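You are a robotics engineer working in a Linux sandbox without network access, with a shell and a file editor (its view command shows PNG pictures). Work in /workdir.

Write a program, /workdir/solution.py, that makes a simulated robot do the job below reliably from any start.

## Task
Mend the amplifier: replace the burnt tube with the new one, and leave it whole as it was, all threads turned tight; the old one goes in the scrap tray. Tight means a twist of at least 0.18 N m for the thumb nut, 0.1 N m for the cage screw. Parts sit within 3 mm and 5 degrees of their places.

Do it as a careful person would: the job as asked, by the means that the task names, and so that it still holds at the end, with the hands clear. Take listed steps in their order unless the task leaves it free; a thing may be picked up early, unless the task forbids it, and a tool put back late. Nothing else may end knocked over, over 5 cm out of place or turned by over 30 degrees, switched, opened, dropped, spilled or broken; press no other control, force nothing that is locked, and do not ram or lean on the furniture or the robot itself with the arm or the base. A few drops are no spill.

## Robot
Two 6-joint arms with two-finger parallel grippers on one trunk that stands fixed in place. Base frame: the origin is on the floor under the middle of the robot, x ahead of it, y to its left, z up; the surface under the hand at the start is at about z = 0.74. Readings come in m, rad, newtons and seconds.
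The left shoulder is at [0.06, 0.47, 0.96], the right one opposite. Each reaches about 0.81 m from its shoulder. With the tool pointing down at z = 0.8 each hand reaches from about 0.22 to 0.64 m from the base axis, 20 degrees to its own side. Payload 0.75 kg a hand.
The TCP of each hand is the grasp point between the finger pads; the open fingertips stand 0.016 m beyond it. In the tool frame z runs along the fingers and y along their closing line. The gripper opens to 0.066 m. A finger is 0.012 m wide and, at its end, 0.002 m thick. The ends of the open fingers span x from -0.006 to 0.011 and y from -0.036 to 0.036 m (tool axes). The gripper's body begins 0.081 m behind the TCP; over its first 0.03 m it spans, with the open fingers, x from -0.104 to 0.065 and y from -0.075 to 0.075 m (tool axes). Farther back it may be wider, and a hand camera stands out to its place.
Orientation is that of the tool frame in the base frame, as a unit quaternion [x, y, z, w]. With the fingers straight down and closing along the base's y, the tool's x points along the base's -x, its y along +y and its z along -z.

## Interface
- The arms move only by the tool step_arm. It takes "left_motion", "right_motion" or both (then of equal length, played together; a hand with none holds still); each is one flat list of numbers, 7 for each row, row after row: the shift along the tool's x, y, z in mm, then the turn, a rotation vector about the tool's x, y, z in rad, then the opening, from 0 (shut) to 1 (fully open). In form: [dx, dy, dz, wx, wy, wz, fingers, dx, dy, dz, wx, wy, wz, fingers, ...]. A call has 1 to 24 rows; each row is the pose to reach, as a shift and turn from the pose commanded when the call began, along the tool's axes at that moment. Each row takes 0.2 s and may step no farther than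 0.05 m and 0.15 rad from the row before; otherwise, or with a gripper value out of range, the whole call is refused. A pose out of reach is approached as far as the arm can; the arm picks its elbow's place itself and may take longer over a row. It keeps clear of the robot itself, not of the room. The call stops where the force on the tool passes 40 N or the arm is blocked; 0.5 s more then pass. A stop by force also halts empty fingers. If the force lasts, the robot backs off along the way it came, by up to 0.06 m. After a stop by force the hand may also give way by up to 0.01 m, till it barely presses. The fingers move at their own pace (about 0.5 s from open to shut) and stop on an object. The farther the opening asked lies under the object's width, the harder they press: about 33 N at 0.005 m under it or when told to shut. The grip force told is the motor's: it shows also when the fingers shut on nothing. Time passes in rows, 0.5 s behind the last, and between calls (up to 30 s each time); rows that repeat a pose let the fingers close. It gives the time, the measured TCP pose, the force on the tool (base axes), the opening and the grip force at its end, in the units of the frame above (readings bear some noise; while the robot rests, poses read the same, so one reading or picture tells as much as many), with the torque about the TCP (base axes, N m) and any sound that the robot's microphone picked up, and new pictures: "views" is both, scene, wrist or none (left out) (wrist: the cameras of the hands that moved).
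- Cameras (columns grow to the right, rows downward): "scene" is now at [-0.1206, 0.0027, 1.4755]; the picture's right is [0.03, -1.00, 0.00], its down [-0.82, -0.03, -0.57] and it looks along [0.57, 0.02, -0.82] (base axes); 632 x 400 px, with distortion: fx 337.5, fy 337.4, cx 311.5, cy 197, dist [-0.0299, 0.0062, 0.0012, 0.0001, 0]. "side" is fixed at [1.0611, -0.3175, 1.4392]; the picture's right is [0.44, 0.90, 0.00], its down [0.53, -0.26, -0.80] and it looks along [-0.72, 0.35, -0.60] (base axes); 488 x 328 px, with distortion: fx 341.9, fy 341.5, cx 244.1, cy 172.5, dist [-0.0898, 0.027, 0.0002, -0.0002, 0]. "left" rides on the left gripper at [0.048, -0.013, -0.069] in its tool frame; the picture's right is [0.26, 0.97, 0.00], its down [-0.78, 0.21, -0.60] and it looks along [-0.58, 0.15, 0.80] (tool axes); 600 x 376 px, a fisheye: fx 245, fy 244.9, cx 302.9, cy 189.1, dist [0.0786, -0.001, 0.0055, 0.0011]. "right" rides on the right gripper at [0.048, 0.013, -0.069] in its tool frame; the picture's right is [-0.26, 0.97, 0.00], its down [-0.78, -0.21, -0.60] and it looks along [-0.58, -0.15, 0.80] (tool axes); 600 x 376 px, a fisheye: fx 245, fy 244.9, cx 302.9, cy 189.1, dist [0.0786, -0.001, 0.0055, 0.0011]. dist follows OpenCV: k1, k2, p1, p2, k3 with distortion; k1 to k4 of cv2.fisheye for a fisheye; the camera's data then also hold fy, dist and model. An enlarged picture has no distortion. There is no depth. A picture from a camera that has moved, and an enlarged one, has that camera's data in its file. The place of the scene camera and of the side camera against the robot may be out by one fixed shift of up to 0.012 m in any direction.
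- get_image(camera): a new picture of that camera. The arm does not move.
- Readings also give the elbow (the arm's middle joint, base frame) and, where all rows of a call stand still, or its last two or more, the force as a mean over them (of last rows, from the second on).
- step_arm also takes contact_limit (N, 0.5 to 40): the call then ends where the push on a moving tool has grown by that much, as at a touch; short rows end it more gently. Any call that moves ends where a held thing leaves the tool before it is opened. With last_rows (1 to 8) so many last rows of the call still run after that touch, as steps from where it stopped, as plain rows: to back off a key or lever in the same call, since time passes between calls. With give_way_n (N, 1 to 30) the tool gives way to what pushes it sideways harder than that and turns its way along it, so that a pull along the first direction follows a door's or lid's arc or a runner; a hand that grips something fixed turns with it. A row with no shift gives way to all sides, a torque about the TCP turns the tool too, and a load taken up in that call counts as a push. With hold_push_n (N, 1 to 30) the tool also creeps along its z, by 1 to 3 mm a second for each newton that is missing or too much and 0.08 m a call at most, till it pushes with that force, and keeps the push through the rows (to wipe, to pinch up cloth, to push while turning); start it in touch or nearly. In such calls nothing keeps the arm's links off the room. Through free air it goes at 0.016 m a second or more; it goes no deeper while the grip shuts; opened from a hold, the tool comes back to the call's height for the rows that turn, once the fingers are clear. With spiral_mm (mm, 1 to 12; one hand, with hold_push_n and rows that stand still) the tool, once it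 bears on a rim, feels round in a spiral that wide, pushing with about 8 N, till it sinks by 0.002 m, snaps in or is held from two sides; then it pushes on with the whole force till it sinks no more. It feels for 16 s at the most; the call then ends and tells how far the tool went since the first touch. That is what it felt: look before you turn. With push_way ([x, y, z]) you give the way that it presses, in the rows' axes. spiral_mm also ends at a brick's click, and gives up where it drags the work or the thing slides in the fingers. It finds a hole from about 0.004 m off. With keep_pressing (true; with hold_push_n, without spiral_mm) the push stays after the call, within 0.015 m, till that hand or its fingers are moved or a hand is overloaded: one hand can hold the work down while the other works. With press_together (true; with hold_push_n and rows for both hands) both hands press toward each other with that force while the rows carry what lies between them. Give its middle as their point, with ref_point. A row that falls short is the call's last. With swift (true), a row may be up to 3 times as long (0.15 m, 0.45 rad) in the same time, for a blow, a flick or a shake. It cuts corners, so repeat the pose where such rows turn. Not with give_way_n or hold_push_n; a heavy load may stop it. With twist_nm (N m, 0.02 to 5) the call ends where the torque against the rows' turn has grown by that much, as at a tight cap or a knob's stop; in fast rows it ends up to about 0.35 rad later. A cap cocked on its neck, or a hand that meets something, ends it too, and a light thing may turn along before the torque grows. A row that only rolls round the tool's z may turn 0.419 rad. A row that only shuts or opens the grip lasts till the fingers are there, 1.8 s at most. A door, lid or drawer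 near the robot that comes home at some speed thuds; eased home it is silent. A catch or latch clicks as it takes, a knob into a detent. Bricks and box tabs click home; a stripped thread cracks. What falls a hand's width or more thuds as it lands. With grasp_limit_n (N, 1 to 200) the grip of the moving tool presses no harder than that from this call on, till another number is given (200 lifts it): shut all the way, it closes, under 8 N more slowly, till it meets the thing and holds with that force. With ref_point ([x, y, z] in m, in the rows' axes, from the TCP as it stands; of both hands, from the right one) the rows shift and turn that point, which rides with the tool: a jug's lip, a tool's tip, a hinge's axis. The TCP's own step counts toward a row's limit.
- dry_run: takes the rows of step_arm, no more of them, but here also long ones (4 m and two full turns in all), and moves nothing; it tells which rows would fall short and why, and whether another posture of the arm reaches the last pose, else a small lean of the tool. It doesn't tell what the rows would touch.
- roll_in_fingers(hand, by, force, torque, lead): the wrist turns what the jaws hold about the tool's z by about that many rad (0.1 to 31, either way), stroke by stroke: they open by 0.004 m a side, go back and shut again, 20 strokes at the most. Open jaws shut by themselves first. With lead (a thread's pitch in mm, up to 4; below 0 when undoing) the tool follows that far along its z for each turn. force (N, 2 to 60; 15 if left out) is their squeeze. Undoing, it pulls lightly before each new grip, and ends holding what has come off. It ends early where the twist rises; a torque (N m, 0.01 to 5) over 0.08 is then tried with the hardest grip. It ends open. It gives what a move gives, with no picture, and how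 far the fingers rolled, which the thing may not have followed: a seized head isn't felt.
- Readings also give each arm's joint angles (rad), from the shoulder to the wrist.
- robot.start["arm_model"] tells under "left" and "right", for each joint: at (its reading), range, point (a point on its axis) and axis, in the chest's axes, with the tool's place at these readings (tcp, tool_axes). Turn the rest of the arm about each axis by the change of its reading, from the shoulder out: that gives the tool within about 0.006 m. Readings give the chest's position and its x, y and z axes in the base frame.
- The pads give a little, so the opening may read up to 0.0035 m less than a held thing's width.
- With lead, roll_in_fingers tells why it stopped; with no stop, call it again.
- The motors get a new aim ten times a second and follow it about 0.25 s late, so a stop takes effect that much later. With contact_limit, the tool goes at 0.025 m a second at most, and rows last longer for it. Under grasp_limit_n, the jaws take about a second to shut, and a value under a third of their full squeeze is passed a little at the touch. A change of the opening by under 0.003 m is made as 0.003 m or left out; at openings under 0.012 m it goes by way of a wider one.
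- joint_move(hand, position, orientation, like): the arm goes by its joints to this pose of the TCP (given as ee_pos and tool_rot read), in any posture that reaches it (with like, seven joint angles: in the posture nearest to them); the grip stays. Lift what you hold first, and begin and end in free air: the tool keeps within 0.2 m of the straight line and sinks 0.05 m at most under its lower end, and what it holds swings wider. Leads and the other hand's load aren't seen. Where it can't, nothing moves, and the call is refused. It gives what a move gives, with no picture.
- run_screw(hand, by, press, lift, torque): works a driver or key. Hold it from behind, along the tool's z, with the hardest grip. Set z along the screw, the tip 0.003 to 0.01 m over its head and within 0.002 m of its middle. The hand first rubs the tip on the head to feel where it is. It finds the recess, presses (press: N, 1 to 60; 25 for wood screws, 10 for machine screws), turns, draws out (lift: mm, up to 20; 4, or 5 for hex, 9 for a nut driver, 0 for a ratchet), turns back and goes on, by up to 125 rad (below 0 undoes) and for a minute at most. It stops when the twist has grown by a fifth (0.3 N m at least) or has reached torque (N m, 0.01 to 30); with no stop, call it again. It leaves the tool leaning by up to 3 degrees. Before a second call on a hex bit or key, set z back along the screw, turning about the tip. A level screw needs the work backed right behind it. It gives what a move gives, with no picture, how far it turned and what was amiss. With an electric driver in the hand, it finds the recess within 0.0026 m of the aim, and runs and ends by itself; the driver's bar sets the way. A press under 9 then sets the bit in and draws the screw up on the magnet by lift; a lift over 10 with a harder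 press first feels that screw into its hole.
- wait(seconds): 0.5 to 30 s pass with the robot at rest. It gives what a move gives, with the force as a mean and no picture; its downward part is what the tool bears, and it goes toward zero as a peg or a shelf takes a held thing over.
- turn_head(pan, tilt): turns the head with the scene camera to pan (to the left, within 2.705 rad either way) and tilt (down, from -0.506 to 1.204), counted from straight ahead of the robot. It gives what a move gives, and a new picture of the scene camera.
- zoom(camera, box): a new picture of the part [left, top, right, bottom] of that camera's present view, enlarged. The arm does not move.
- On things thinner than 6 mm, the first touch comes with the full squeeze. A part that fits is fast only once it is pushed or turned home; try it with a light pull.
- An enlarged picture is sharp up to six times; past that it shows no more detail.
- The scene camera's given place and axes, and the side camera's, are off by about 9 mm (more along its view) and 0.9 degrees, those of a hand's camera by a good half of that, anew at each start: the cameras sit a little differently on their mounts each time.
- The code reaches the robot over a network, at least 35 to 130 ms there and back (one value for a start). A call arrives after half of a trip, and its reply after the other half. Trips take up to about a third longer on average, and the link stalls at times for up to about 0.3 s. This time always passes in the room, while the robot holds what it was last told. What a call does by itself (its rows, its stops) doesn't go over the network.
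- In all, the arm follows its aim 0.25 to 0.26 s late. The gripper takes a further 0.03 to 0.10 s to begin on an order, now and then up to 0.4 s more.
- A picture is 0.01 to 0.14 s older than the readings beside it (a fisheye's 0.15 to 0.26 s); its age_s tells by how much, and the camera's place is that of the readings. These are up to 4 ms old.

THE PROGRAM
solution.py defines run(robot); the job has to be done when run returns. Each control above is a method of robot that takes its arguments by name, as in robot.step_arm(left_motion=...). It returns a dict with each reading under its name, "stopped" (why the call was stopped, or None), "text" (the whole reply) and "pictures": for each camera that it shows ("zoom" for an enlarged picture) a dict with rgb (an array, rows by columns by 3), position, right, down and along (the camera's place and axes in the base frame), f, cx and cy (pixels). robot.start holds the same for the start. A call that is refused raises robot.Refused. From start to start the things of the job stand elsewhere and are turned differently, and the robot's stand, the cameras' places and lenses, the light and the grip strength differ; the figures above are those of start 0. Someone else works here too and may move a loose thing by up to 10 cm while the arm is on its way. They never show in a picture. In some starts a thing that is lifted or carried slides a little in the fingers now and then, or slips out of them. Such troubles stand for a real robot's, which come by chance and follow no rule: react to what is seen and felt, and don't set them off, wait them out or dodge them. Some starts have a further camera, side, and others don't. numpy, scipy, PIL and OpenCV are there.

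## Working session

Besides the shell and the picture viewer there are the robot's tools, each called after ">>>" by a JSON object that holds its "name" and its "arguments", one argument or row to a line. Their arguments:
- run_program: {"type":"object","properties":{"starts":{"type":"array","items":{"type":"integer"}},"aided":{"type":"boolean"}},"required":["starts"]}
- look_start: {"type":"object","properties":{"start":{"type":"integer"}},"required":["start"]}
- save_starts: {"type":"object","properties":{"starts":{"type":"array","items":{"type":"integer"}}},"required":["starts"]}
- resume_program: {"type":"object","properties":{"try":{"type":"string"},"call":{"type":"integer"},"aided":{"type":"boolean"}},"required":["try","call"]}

Start 0 reads:
clock: 0.0
left_ee_pos: [0.3116, 0.1691, 1.0557]
left_tool_rot: [0.0, 1.0, 0.004, -0.003]
left_ft_force: [-0.5, 0.2, 0.8]
left_moment: [-0.03, 0.03, 0.01]
left_gripper_width: 0.066
left_grip_force: 0.0
left_joint angles: [0.874, 0.119, 0.0, 1.436, 0.0, 1.597, 0.874]
left_elbow: [0.1209, 0.3973, 1.251]
right_ee_pos: [0.2808, -0.0733, 1.0882]
right_tool_rot: [-0.002, 1.0, -0.002, -0.003]
right_ft_force: [-0.1, -0.5, -0.3]
right_moment: [-0.02, -0.01, -0.01]
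right_gripper_width: 0.066
right_grip_force: 0.0
right_joint angles: [1.061, 0.368, 0.0, 0.969, 0.003, 1.813, 1.058]
right_elbow: [0.14, -0.3269, 1.218]
chest position: [0.0, -0.0001, 0.96]
chest axes: [[1.0, 0.0, 0.0], [0.0, 1.0, 0.0], [0.0, 0.0, 1.0]]
head pan, tilt: [0.031, 0.958]
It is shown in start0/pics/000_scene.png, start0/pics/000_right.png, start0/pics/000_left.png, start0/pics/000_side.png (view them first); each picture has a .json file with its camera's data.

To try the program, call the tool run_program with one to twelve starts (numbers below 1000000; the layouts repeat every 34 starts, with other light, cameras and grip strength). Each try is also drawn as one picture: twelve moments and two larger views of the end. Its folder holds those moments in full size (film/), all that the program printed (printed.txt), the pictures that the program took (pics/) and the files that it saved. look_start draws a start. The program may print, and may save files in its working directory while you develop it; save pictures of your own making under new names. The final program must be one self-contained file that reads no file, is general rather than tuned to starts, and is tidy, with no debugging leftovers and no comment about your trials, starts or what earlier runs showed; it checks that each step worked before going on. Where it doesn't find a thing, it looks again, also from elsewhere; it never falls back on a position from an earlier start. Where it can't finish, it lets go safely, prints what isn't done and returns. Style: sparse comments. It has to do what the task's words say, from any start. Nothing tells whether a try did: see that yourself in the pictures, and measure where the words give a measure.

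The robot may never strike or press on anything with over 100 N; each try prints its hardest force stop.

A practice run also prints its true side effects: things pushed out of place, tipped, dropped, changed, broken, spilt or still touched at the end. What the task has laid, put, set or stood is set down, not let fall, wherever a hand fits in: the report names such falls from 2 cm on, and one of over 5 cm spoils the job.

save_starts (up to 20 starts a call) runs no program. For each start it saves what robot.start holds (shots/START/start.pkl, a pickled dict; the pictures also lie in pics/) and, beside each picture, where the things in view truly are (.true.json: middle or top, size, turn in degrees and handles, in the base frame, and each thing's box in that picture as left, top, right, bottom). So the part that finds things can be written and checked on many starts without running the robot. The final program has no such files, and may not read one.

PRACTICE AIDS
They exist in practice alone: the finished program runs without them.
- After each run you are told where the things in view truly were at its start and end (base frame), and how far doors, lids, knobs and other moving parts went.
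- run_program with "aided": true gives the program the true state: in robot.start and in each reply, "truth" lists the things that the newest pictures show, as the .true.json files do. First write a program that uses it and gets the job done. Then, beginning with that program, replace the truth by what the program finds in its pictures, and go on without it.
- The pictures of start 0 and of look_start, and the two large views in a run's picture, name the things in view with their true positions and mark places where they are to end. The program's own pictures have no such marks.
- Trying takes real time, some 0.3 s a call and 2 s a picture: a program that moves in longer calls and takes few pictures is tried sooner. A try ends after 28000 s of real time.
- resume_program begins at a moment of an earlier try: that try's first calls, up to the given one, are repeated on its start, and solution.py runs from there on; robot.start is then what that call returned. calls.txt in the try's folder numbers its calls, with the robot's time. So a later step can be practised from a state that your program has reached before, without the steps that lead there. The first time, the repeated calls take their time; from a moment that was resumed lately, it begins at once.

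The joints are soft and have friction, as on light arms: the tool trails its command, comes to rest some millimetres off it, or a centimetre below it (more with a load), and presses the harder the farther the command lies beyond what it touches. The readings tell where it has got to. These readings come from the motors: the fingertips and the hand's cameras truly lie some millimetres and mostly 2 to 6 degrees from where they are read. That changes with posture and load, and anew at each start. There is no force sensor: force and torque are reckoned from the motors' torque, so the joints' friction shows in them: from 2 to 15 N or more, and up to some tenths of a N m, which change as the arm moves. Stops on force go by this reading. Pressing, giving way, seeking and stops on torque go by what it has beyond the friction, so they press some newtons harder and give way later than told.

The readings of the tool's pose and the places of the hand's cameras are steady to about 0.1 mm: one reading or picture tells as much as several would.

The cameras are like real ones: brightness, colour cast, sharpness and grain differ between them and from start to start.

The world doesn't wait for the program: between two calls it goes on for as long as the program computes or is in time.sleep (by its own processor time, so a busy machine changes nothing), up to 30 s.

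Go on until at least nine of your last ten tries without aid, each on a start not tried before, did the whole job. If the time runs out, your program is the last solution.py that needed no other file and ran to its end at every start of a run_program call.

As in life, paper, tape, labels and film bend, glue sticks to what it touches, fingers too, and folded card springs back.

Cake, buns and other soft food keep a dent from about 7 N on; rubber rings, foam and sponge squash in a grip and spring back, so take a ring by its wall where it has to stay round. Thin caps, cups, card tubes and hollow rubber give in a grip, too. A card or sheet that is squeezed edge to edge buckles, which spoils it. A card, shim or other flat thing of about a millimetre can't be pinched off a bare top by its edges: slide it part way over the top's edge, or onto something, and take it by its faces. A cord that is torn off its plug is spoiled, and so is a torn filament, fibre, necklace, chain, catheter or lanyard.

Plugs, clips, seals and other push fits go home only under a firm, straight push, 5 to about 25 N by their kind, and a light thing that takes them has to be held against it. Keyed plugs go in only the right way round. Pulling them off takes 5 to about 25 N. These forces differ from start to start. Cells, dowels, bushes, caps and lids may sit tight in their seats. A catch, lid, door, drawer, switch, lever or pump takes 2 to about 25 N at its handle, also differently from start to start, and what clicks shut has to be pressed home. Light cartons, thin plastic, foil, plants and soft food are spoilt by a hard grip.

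```bash
cd /workdir; ls -laR . | head -50; cat start0/pics/*.json; nproc; free -g; python3 -c "import cv2, scipy, numpy, sys; print(cv2.__version__, scipy.__version__, numpy.__version__, sys.version)"
```

```text
.:
total 16
drwxr-xr-x  4 agent agent 4096 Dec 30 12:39 .
drwxr-xr-x 22 root  root  4096 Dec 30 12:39 ..
drwxr-xr-x  2 agent agent 4096 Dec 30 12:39 pics
drwxr-xr-x  3 agent agent 4096 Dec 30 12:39 start0

./pics:
total 8
drwxr-xr-x 2 agent agent 4096 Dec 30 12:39 .
drwxr-xr-x 4 agent agent 4096 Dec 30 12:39 ..

./start0:
total 12
drwxr-xr-x 3 agent agent 4096 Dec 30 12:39 .
drwxr-xr-x 4 agent agent 4096 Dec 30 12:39 ..
drwxr-xr-x 2 agent agent 4096 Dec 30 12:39 pics

./start0/pics:
total 1308
drwxr-xr-x 2 agent agent   4096 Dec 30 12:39 .
drwxr-xr-x 3 agent agent   4096 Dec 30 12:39 ..
-rw-r--r-- 1 agent agent    271 Jan  1  1970 000_left.json
-rw-r--r-- 1 agent agent 313280 Jan  1  1970 000_left.png
-rw-r--r-- 1 agent agent    276 Jan  1  1970 000_right.json
-rw-r--r-- 1 agent agent 367429 Jan  1  1970 000_right.png
-rw-r--r-- 1 agent agent    274 Jan  1  1970 000_scene.json
-rw-r--r-- 1 agent agent 362296 Jan  1  1970 000_scene.png
-rw-r--r-- 1 agent agent    276 Jan  1  1970 000_side.json
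-rw-r--r-- 1 agent agent 263774 Jan  1  1970 000_side.png
{"position": [0.2639, 0.1559, 1.1259], "right": [-0.2557, 0.9667, 0.0096], "down": [0.78, 0.2004, 0.5927], "along": [0.5711, 0.1592, -0.8053], "f": 245.0, "cx": 302.9, "cy": 189.1, "fy": 244.9, "dist": [0.0786, -0.001, 0.0055, 0.0011], "model": "fisheye", "age_s": 0.191}{"position": [0.2339, -0.0613, 1.1587], "right": [0.2532, 0.9674, -0.0082], "down": [0.7806, -0.1993, 0.5924], "along": [0.5715, -0.1564, -0.8056], "f": 245.0, "cx": 302.9, "cy": 189.1, "fy": 244.9, "dist": [0.0786, -0.001, 0.0055, 0.0011], "model": "fisheye", "age_s": 0.208}{"position": [-0.1206, 0.0027, 1.4755], "right": [0.031, -0.9995, 0.0], "down": [-0.8177, -0.0253, -0.575], "along": [0.5748, 0.0178, -0.8181], "f": 337.5, "cx": 311.5, "cy": 197.0, "fy": 337.4, "dist": [-0.0299, 0.0062, 0.0012, 0.0001, 0], "model": "radial", "age_s": 0.13}{"position": [1.0611, -0.3175, 1.4392], "right": [0.4407, 0.8977, 0.0], "down": [0.5344, -0.2624, -0.8035], "along": [-0.7213, 0.3541, -0.5953], "f": 341.9, "cx": 244.1, "cy": 172.5, "fy": 341.5, "dist": [-0.0898, 0.027, 0.0002, -0.0002, 0], "model": "radial", "age_s": 0.109}2
               total        used        free      shared  buff/cache   available
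Mem:               3           0           3           0           0           3
Swap:              0           0           0
4.12.0 1.16.1 2.3.5 3.13.15 (main, Aug  5 2026, 12:25:43) [GCC 15.3.0]
```

View /workdir/start0/pics/000_scene.png

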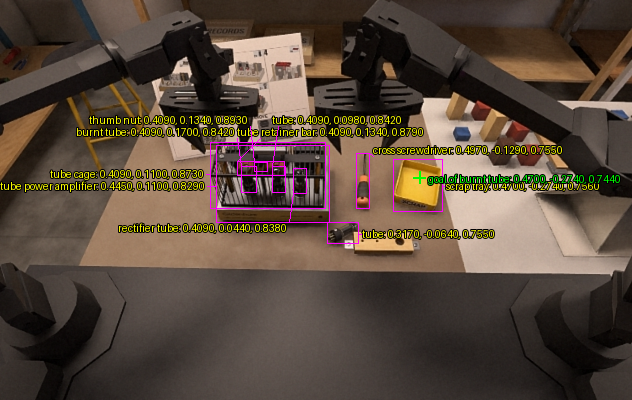

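View /workdir/start0/pics/000_right.png

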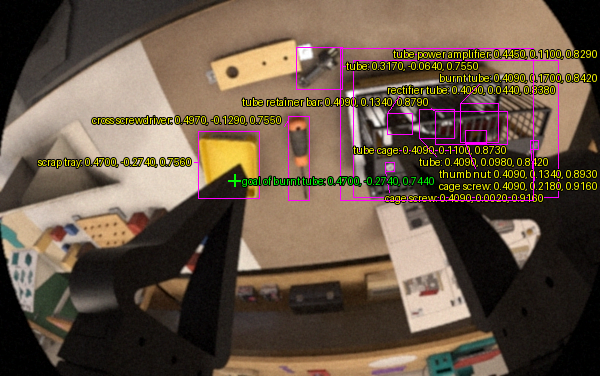

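View /workdir/start0/pics/000_left.png

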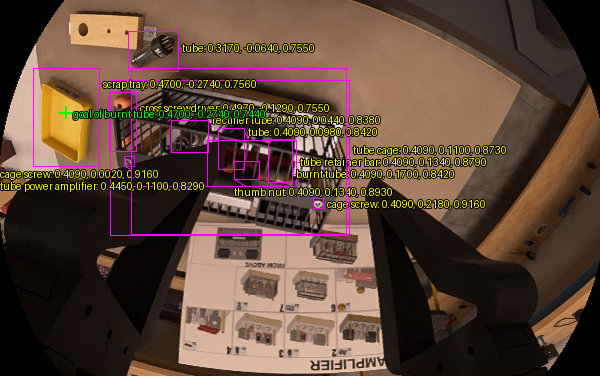

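View /workdir/start0/pics/000_side.png

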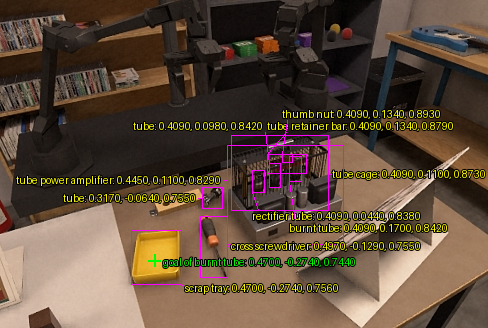

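>>> {"name": "save_starts", "arguments": {
  "starts": [0,1,2,3,4,5,6,7,8,9,10,11,12,13,14,15,16]
}}

```text
shots/0: start.pkl, pics/000_scene.true.json, pics/000_right.true.json, pics/000_left.true.json, pics/000_side.true.json
shots/1: start.pkl, pics/000_scene.true.json, pics/000_right.true.json, pics/000_left.true.json, pics/000_side.true.json
shots/2: start.pkl, pics/000_scene.true.json, pics/000_right.true.json, pics/000_left.true.json, pics/000_side.true.json
shots/3: start.pkl, pics/000_scene.true.json, pics/000_right.true.json, pics/000_left.true.json, pics/000_side.true.json
shots/4: start.pkl, pics/000_scene.true.json, pics/000_right.true.json, pics/000_left.true.json, pics/000_side.true.json
shots/5: start.pkl, pics/000_scene.true.json, pics/000_right.true.json, pics/000_left.true.json, pics/000_side.true.json
shots/6: start.pkl, pics/000_scene.true.json, pics/000_right.true.json, pics/000_left.true.json, pics/000_side.true.json
shots/7: start.pkl, pics/000_scene.true.json, pics/000_right.true.json, pics/000_left.true.json, pics/000_side.true.json
shots/8: start.pkl, pics/000_scene.true.json, pics/000_right.true.json, pics/000_left.true.json, pics/000_side.true.json
shots/9: start.pkl, pics/000_scene.true.json, pics/000_right.true.json, pics/000_left.true.json, pics/000_side.true.json
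shots/10: start.pkl, pics/000_scene.true.json, pics/000_right.true.json, pics/000_left.true.json, pics/000_side.true.json
shots/11: start.pkl, pics/000_scene.true.json, pics/000_right.true.json, pics/000_left.true.json, pics/000_side.true.json
shots/12: start.pkl, pics/000_scene.true.json, pics/000_right.true.json, pics/000_left.true.json, pics/000_side.true.json
shots/13: start.pkl, pics/000_scene.true.json, pics/000_right.true.json, pics/000_left.true.json, pics/000_side.true.json
shots/14: start.pkl, pics/000_scene.true.json, pics/000_right.true.json, pics/000_left.true.json, pics/000_side.true.json
shots/15: start.pkl, pics/000_scene.true.json, pics/000_right.true.json, pics/000_left.true.json, pics/000_side.true.json
shots/16: start.pkl, pics/000_scene.true.json, pics/000_right.true.json, pics/000_left.true.json, pics/000_side.true.json
```

>>> {"name": "save_starts", "arguments": {
  "starts": [17,18,19,20,21,22,23,24,25,26,27,28,29,30,31,32,33]
}}

```text
shots/17: start.pkl, pics/000_scene.true.json, pics/000_right.true.json, pics/000_left.true.json, pics/000_side.true.json
shots/18: start.pkl, pics/000_scene.true.json, pics/000_right.true.json, pics/000_left.true.json, pics/000_side.true.json
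shots/19: start.pkl, pics/000_scene.true.json, pics/000_right.true.json, pics/000_left.true.json, pics/000_side.true.json
shots/20: start.pkl, pics/000_scene.true.json, pics/000_right.true.json, pics/000_left.true.json, pics/000_side.true.json
shots/21: start.pkl, pics/000_scene.true.json, pics/000_right.true.json, pics/000_left.true.json, pics/000_side.true.json
shots/22: start.pkl, pics/000_scene.true.json, pics/000_right.true.json, pics/000_left.true.json, pics/000_side.true.json
shots/23: start.pkl, pics/000_scene.true.json, pics/000_right.true.json, pics/000_left.true.json, pics/000_side.true.json
shots/24: start.pkl, pics/000_scene.true.json, pics/000_right.true.json, pics/000_left.true.json, pics/000_side.true.json
shots/25: start.pkl, pics/000_scene.true.json, pics/000_right.true.json, pics/000_left.true.json, pics/000_side.true.json
shots/26: start.pkl, pics/000_scene.true.json, pics/000_right.true.json, pics/000_left.true.json, pics/000_side.true.json
shots/27: start.pkl, pics/000_scene.true.json, pics/000_right.true.json, pics/000_left.true.json, pics/000_side.true.json
shots/28: start.pkl, pics/000_scene.true.json, pics/000_right.true.json, pics/000_left.true.json, pics/000_side.true.json
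shots/29: start.pkl, pics/000_scene.true.json, pics/000_right.true.json, pics/000_left.true.json, pics/000_side.true.json
shots/30: start.pkl, pics/000_scene.true.json, pics/000_right.true.json, pics/000_left.true.json, pics/000_side.true.json
shots/31: start.pkl, pics/000_scene.true.json, pics/000_right.true.json, pics/000_left.true.json, pics/000_side.true.json
shots/32: start.pkl, pics/000_scene.true.json, pics/000_right.true.json, pics/000_left.true.json, pics/000_side.true.json
shots/33: start.pkl, pics/000_scene.true.json, pics/000_right.true.json, pics/000_left.true.json, pics/000_side.true.json
```

```bash
cd /workdir; ls -R shots/0; cat shots/0/pics/000_scene.true.json; echo; cat shots/0/pics/000_left.true.json; python3 -c "
import pickle
d=pickle.load(open('shots/0/start.pkl','rb'))
for k,v in d.items():
    if k=='pictures':
        for c,p in v.items(): print(c,{a:(b if a!='rgb' else b.shape) for a,b in p.items()})
    else: print(k,':',v)
"
```

```text
shots/0:
pics
start.pkl

shots/0/pics:
000_left.json
000_left.png
000_left.true.json
000_right.json
000_right.png
000_right.true.json
000_scene.json
000_scene.png
000_scene.true.json
000_side.json
000_side.png
000_side.true.json
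{"time_s": 0.0, "things": [{"name": "tube retainer bar", "centre": [0.409, 0.134, 0.879], "size": [0.106, 0.038, 0.012], "yaw": -90.0, "tilt": 0, "foot_top_z": [0.873, 0.885], "box": [237, 161, 284, 175]}, {"name": "tube cage", "centre": [0.409, 0.11, 0.873], "size": [0.252, 0.102, 0.154], "yaw": -90.0, "tilt": 0, "foot_top_z": [0.796, 0.95], "box": [210, 142, 325, 208]}, {"name": "rectifier tube", "centre": [0.409, 0.044, 0.838], "size": [0.033, 0.033, 0.078], "yaw": -90.0, "tilt": 0, "foot_top_z": [0.799, 0.877], "box": [293, 168, 306, 193]}, {"name": "tube", "centre": [0.409, 0.098, 0.842], "size": [0.033, 0.033, 0.086], "yaw": -90.0, "tilt": 0, "foot_top_z": [0.799, 0.885], "box": [272, 166, 285, 192]}, {"name": "tube", "centre": [0.317, -0.064, 0.755], "size": [0.033, 0.033, 0.086], "yaw": 11.0, "tilt": 94, "foot_top_z": [0.733, 0.778], "box": [327, 222, 358, 243]}, {"name": "thumb nut", "centre": [0.409, 0.134, 0.893], "size": [0.026, 0.026, 0.016], "yaw": -90.0, "tilt": 0, "foot_top_z": [0.885, 0.901], "box": [254, 162, 267, 171]}, {"name": "cage screw", "centre": [0.409, 0.218, 0.916], "size": [0.011, 0.011, 0.016], "yaw": -90.0, "tilt": 0, "foot_top_z": [0.908, 0.924]}, {"name": "cage screw", "centre": [0.409, 0.002, 0.916], "size": [0.011, 0.011, 0.016], "yaw": -90.0, "tilt": 0, "foot_top_z": [0.908, 0.924]}, {"name": "burnt tube", "centre": [0.409, 0.17, 0.842], "size": [0.033, 0.033, 0.086], "yaw": -90.0, "tilt": 0, "foot_top_z": [0.799, 0.885], "box": [241, 166, 256, 192]}, {"name": "scrap", "top": [0.47, -0.274, 0.744], "size": [0.104, 0.134], "yaw": -108.0}, {"name": "tube power amplifier", "centre": [0.445, 0.11, 0.829], "size": [0.28, 0.19, 0.178], "yaw": -90.0, "tilt": 0, "foot_top_z": [0.74, 0.918], "box": [216, 145, 329, 222]}, {"name": "cross screwdriver",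 "centre": [0.497, -0.129, 0.755], "size": [0.204, 0.034, 0.031], "yaw": -6.0, "tilt": 0, "foot_top_z": [0.74, 0.771], "handles": [[0.441, -0.123, 0.755]], "box": [356, 153, 369, 208]}, {"name": "scrap tray", "centre": [0.47, -0.274, 0.756], "size": [0.11, 0.14, 0.032], "yaw": -108.0, "tilt": 0, "foot_top_z": [0.74, 0.772], "box": [393, 159, 442, 211]}]}
{"time_s": 0.0, "things": [{"name": "tube retainer bar", "centre": [0.409, 0.134, 0.879], "size": [0.106, 0.038, 0.012], "yaw": -90.0, "tilt": 0, "foot_top_z": [0.873, 0.885], "box": [207, 140, 296, 186]}, {"name": "tube cage", "centre": [0.409, 0.11, 0.873], "size": [0.252, 0.102, 0.154], "yaw": -90.0, "tilt": 0, "foot_top_z": [0.796, 0.95], "box": [110, 80, 349, 235]}, {"name": "rectifier tube", "centre": [0.409, 0.044, 0.838], "size": [0.033, 0.033, 0.078], "yaw": -90.0, "tilt": 0, "foot_top_z": [0.799, 0.877], "box": [171, 120, 208, 152]}, {"name": "tube", "centre": [0.409, 0.098, 0.842], "size": [0.033, 0.033, 0.086], "yaw": -90.0, "tilt": 0, "foot_top_z": [0.799, 0.885], "box": [218, 128, 244, 169]}, {"name": "tube", "centre": [0.317, -0.064, 0.755], "size": [0.033, 0.033, 0.086], "yaw": 11.0, "tilt": 94, "foot_top_z": [0.733, 0.778], "box": [128, 31, 178, 71]}, {"name": "thumb nut", "centre": [0.409, 0.134, 0.893], "size": [0.026, 0.026, 0.016], "yaw": -90.0, "tilt": 0, "foot_top_z": [0.885, 0.901], "box": [234, 161, 259, 179]}, {"name": "cage screw", "centre": [0.409, 0.218, 0.916], "size": [0.011, 0.011, 0.016], "yaw": -90.0, "tilt": 0, "foot_top_z": [0.908, 0.924], "box": [313, 198, 323, 208]}, {"name": "cage screw", "centre": [0.409, 0.002, 0.916], "size": [0.011, 0.011, 0.016], "yaw": -90.0, "tilt": 0, "foot_top_z": [0.908, 0.924], "box": [124, 156, 134, 166]}, {"name": "burnt tube", "centre": [0.409, 0.17, 0.842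], "size": [0.033, 0.033, 0.086], "yaw": -90.0, "tilt": 0, "foot_top_z": [0.799, 0.885], "box": [268, 139, 292, 182]}, {"name": "scrap", "top": [0.47, -0.274, 0.744], "size": [0.104, 0.134], "yaw": -108.0}, {"name": "tube power amplifier", "centre": [0.445, 0.11, 0.829], "size": [0.28, 0.19, 0.178], "yaw": -90.0, "tilt": 0, "foot_top_z": [0.74, 0.918], "box": [131, 68, 346, 234]}, {"name": "cross screwdriver", "centre": [0.497, -0.129, 0.755], "size": [0.204, 0.034, 0.031], "yaw": -6.0, "tilt": 0, "foot_top_z": [0.74, 0.771], "handles": [[0.441, -0.123, 0.755]], "box": [109, 92, 136, 151]}, {"name": "scrap tray", "centre": [0.47, -0.274, 0.756], "size": [0.11, 0.14, 0.032], "yaw": -108.0, "tilt": 0, "foot_top_z": [0.74, 0.772], "box": [33, 68, 99, 166]}]}stopped : None
text : clock: 0.0
left_ee_pos: [0.3116, 0.1691, 1.0557]
left_tool_rot: [0.0, 1.0, 0.004, -0.003]
left_ft_force: [-0.5, 0.2, 0.8]
left_moment: [-0.03, 0.03, 0.01]
left_gripper_width: 0.066
left_grip_force: 0.0
left_joint angles: [0.874, 0.119, 0.0, 1.436, 0.0, 1.597, 0.874]
left_elbow: [0.1209, 0.3973, 1.251]
right_ee_pos: [0.2808, -0.0733, 1.0882]
right_tool_rot: [-0.002, 1.0, -0.002, -0.003]
right_ft_force: [-0.1, -0.5, -0.3]
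right_moment: [-0.02, -0.01, -0.01]
right_gripper_width: 0.066
right_grip_force: 0.0
right_joint angles: [1.061, 0.368, 0.0, 0.969, 0.003, 1.813, 1.058]
right_elbow: [0.14, -0.3269, 1.218]
chest position: [0.0, -0.0001, 0.96]
chest axes: [[1.0, 0.0, 0.0], [0.0, 1.0, 0.0], [0.0, 0.0, 1.0]]
head pan, tilt: [0.031, 0.958]
clock : 0.0
left_ee_pos : [0.3116, 0.1691, 1.0557]
left_tool_rot : [0.0, 1.0, 0.004, -0.003]
left_ft_force : [-0.5, 0.2, 0.8]
left_moment : [-0.03, 0.03, 0.01]
left_gripper_width : 0.066
left_grip_force : 0.0
left_joint angles : [0.874, 0.119, 0.0, 1.436, 0.0, 1.597, 0.874]
left_elbow : [0.1209, 0.3973, 1.251]
right_ee_pos : [0.2808, -0.0733, 1.0882]
right_tool_rot : [-0.002, 1.0, -0.002, -0.003]
right_ft_force : [-0.1, -0.5, -0.3]
right_moment : [-0.02, -0.01, -0.01]
right_gripper_width : 0.066
right_grip_force : 0.0
right_joint angles : [1.061, 0.368, 0.0, 0.969, 0.003, 1.813, 1.058]
right_elbow : [0.14, -0.3269, 1.218]
chest position : [0.0, -0.0001, 0.96]
chest axes : [[1.0, 0.0, 0.0], [0.0, 1.0, 0.0], [0.0, 0.0, 1.0]]
head pan, tilt : [0.031, 0.958]
scene {'position': array([-0.1206,  0.0027,  1.4755]), 'right': array([ 0.031 , -0.9995,  0.    ]), 'down': array([-0.8177, -0.0253, -0.575 ]), 'along': array([ 0.5748,  0.0178, -0.8181]), 'f': 337.5, 'cx': 311.5, 'cy': 197.0, 'fy': 337.4, 'dist': array([-0.0299,  0.0062,  0.0012,  0.0001,  0.    ]), 'model': 'radial', 'age_s': 0.13, 'rgb': (400, 632, 3)}
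right {'position': array([ 0.2339, -0.0613,  1.1587]), 'right': array([ 0.2532,  0.9674, -0.0082]), 'down': array([ 0.7806, -0.1993,  0.5924]), 'along': array([ 0.5715, -0.1564, -0.8056]), 'f': 245.0, 'cx': 302.9, 'cy': 189.1, 'fy': 244.9, 'dist': array([ 0.0786, -0.001 ,  0.0055,  0.0011]), 'model': 'fisheye', 'age_s': 0.208, 'rgb': (376, 600, 3)}
left {'position': array([0.2639, 0.1559, 1.1259]), 'right': array([-0.2557,  0.9667,  0.0096]), 'down': array([0.78  , 0.2004, 0.5927]), 'along': array([ 0.5711,  0.1592, -0.8053]), 'f': 245.0, 'cx': 302.9, 'cy': 189.1, 'fy': 244.9, 'dist': array([ 0.0786, -0.001 ,  0.0055,  0.0011]), 'model': 'fisheye', 'age_s': 0.191, 'rgb': (376, 600, 3)}
side {'position': array([ 1.0611, -0.3175,  1.4392]), 'right': array([0.4407, 0.8977, 0.    ]), 'down': array([ 0.5344, -0.2624, -0.8035]), 'along': array([-0.7213,  0.3541, -0.5953]), 'f': 341.9, 'cx': 244.1, 'cy': 172.5, 'fy': 341.5, 'dist': array([-0.0898,  0.027 ,  0.0002, -0.0002,  0.    ]), 'model': 'radial', 'age_s': 0.109, 'rgb': (328, 488, 3)}
arm_model : {'left': {'at': [0.87476, 0.11886, 0.00017, 1.4371, 0.00035, 1.5975, 0.87389], 'range': [[-3.05433, 3.05433], [-1.81514, 1.22173], [0.0, 0.0], [0.03491, 3.10669], [-3.05433, 3.05433], [-1.8326, 2.19911], [-3.05433, 3.05433]], 'point': [[0.06, 0.47, -0.048], [0.06, 0.47, 0.0], [0.06, 0.47, 0.0], [0.1207, 0.3973, 0.2908], [0.2489, 0.2439, 0.2938], [0.3131, 0.1671, 0.2953], [0.3122, 0.1681, 0.1906]], 'axis': [[0.0, 0.0, -1.0], [0.7674, 0.6412, 0.0], [0.0, 0.0, 0.0], [0.7674, 0.6412, 0.0], [-0.6411, 0.7673, -0.0149], [0.7674, 0.6412, -0.0003], [0.0078, -0.0089, 0.9999]], 'slides': [False, False, False, False, False, False, False], 'tcp': [0.3116, 0.1689, 0.0956], 'tool_axes': [[-1.0, 0.0001, 0.007], [0.0001, 1.0, 0.0089], [-0.007, 0.0089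, -0.9999]]}, 'right': {'at': [1.06133, 0.36861, 0.0, 0.96848, 0.00384, 1.81322, 1.05854], 'range': [[-3.05433, 3.05433], [-1.81514, 1.22173], [0.0, 0.0], [0.03491, 3.10669], [-3.05433, 3.05433], [-1.8326, 2.19911], [-3.05433, 3.05433]], 'point': [[0.06, -0.47, -0.0481], [0.06, -0.47, 0.0], [0.06, -0.47, 0.0], [0.1398, -0.3272, 0.2584], [0.2347, -0.1573, 0.3047], [0.2822, -0.0724, 0.3279], [0.2814, -0.073, 0.2232]], 'axis': [[0.0, 0.0, 1.0], [-0.873, 0.4878, 0.0], [0.0, 0.0, 0.0], [-0.873, 0.4878, 0.0], [0.4745, 0.8492, 0.2317], [-0.8734, 0.487, 0.0037], [-0.0074, -0.0057, -1.0]], 'slides': [False, False, False, False, False, False, False], 'tcp': [0.2808, -0.0735, 0.1282], 'tool_axes': [[-1.0, -0.0029, 0.0066], [-0.0029, 1.0, -0.0057], [-0.0066, -0.0057, -1.0]]}}
```

```bash
cd /workdir; mkdir -p v; python3 -c "
import cv2, numpy as np
ims=[cv2.imread(f'shots/{i}/pics/000_scene.png') for i in range(34)]
for k in range(0,34,6):
    g=ims[k:k+6]
    while len(g)<6: g.append(np.zeros_like(ims[0]))
    g=[cv2.putText(x.copy(),str(k+j),(10,30),0,1,(0,255,0),2) for j,x in enumerate(g)]
    cv2.imwrite(f'v/sc{k}.png',np.vstack([np.hstack(g[0:2]),np.hstack(g[2:4]),np.hstack(g[4:6])]))
im=cv2.imread('shots/0/pics/000_left.png'); cv2.imwrite('v/l0.png',cv2.resize(im,None,fx=2.5,fy=2.5,interpolation=cv2.INTER_CUBIC))
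"
```

```text
(no output)
```

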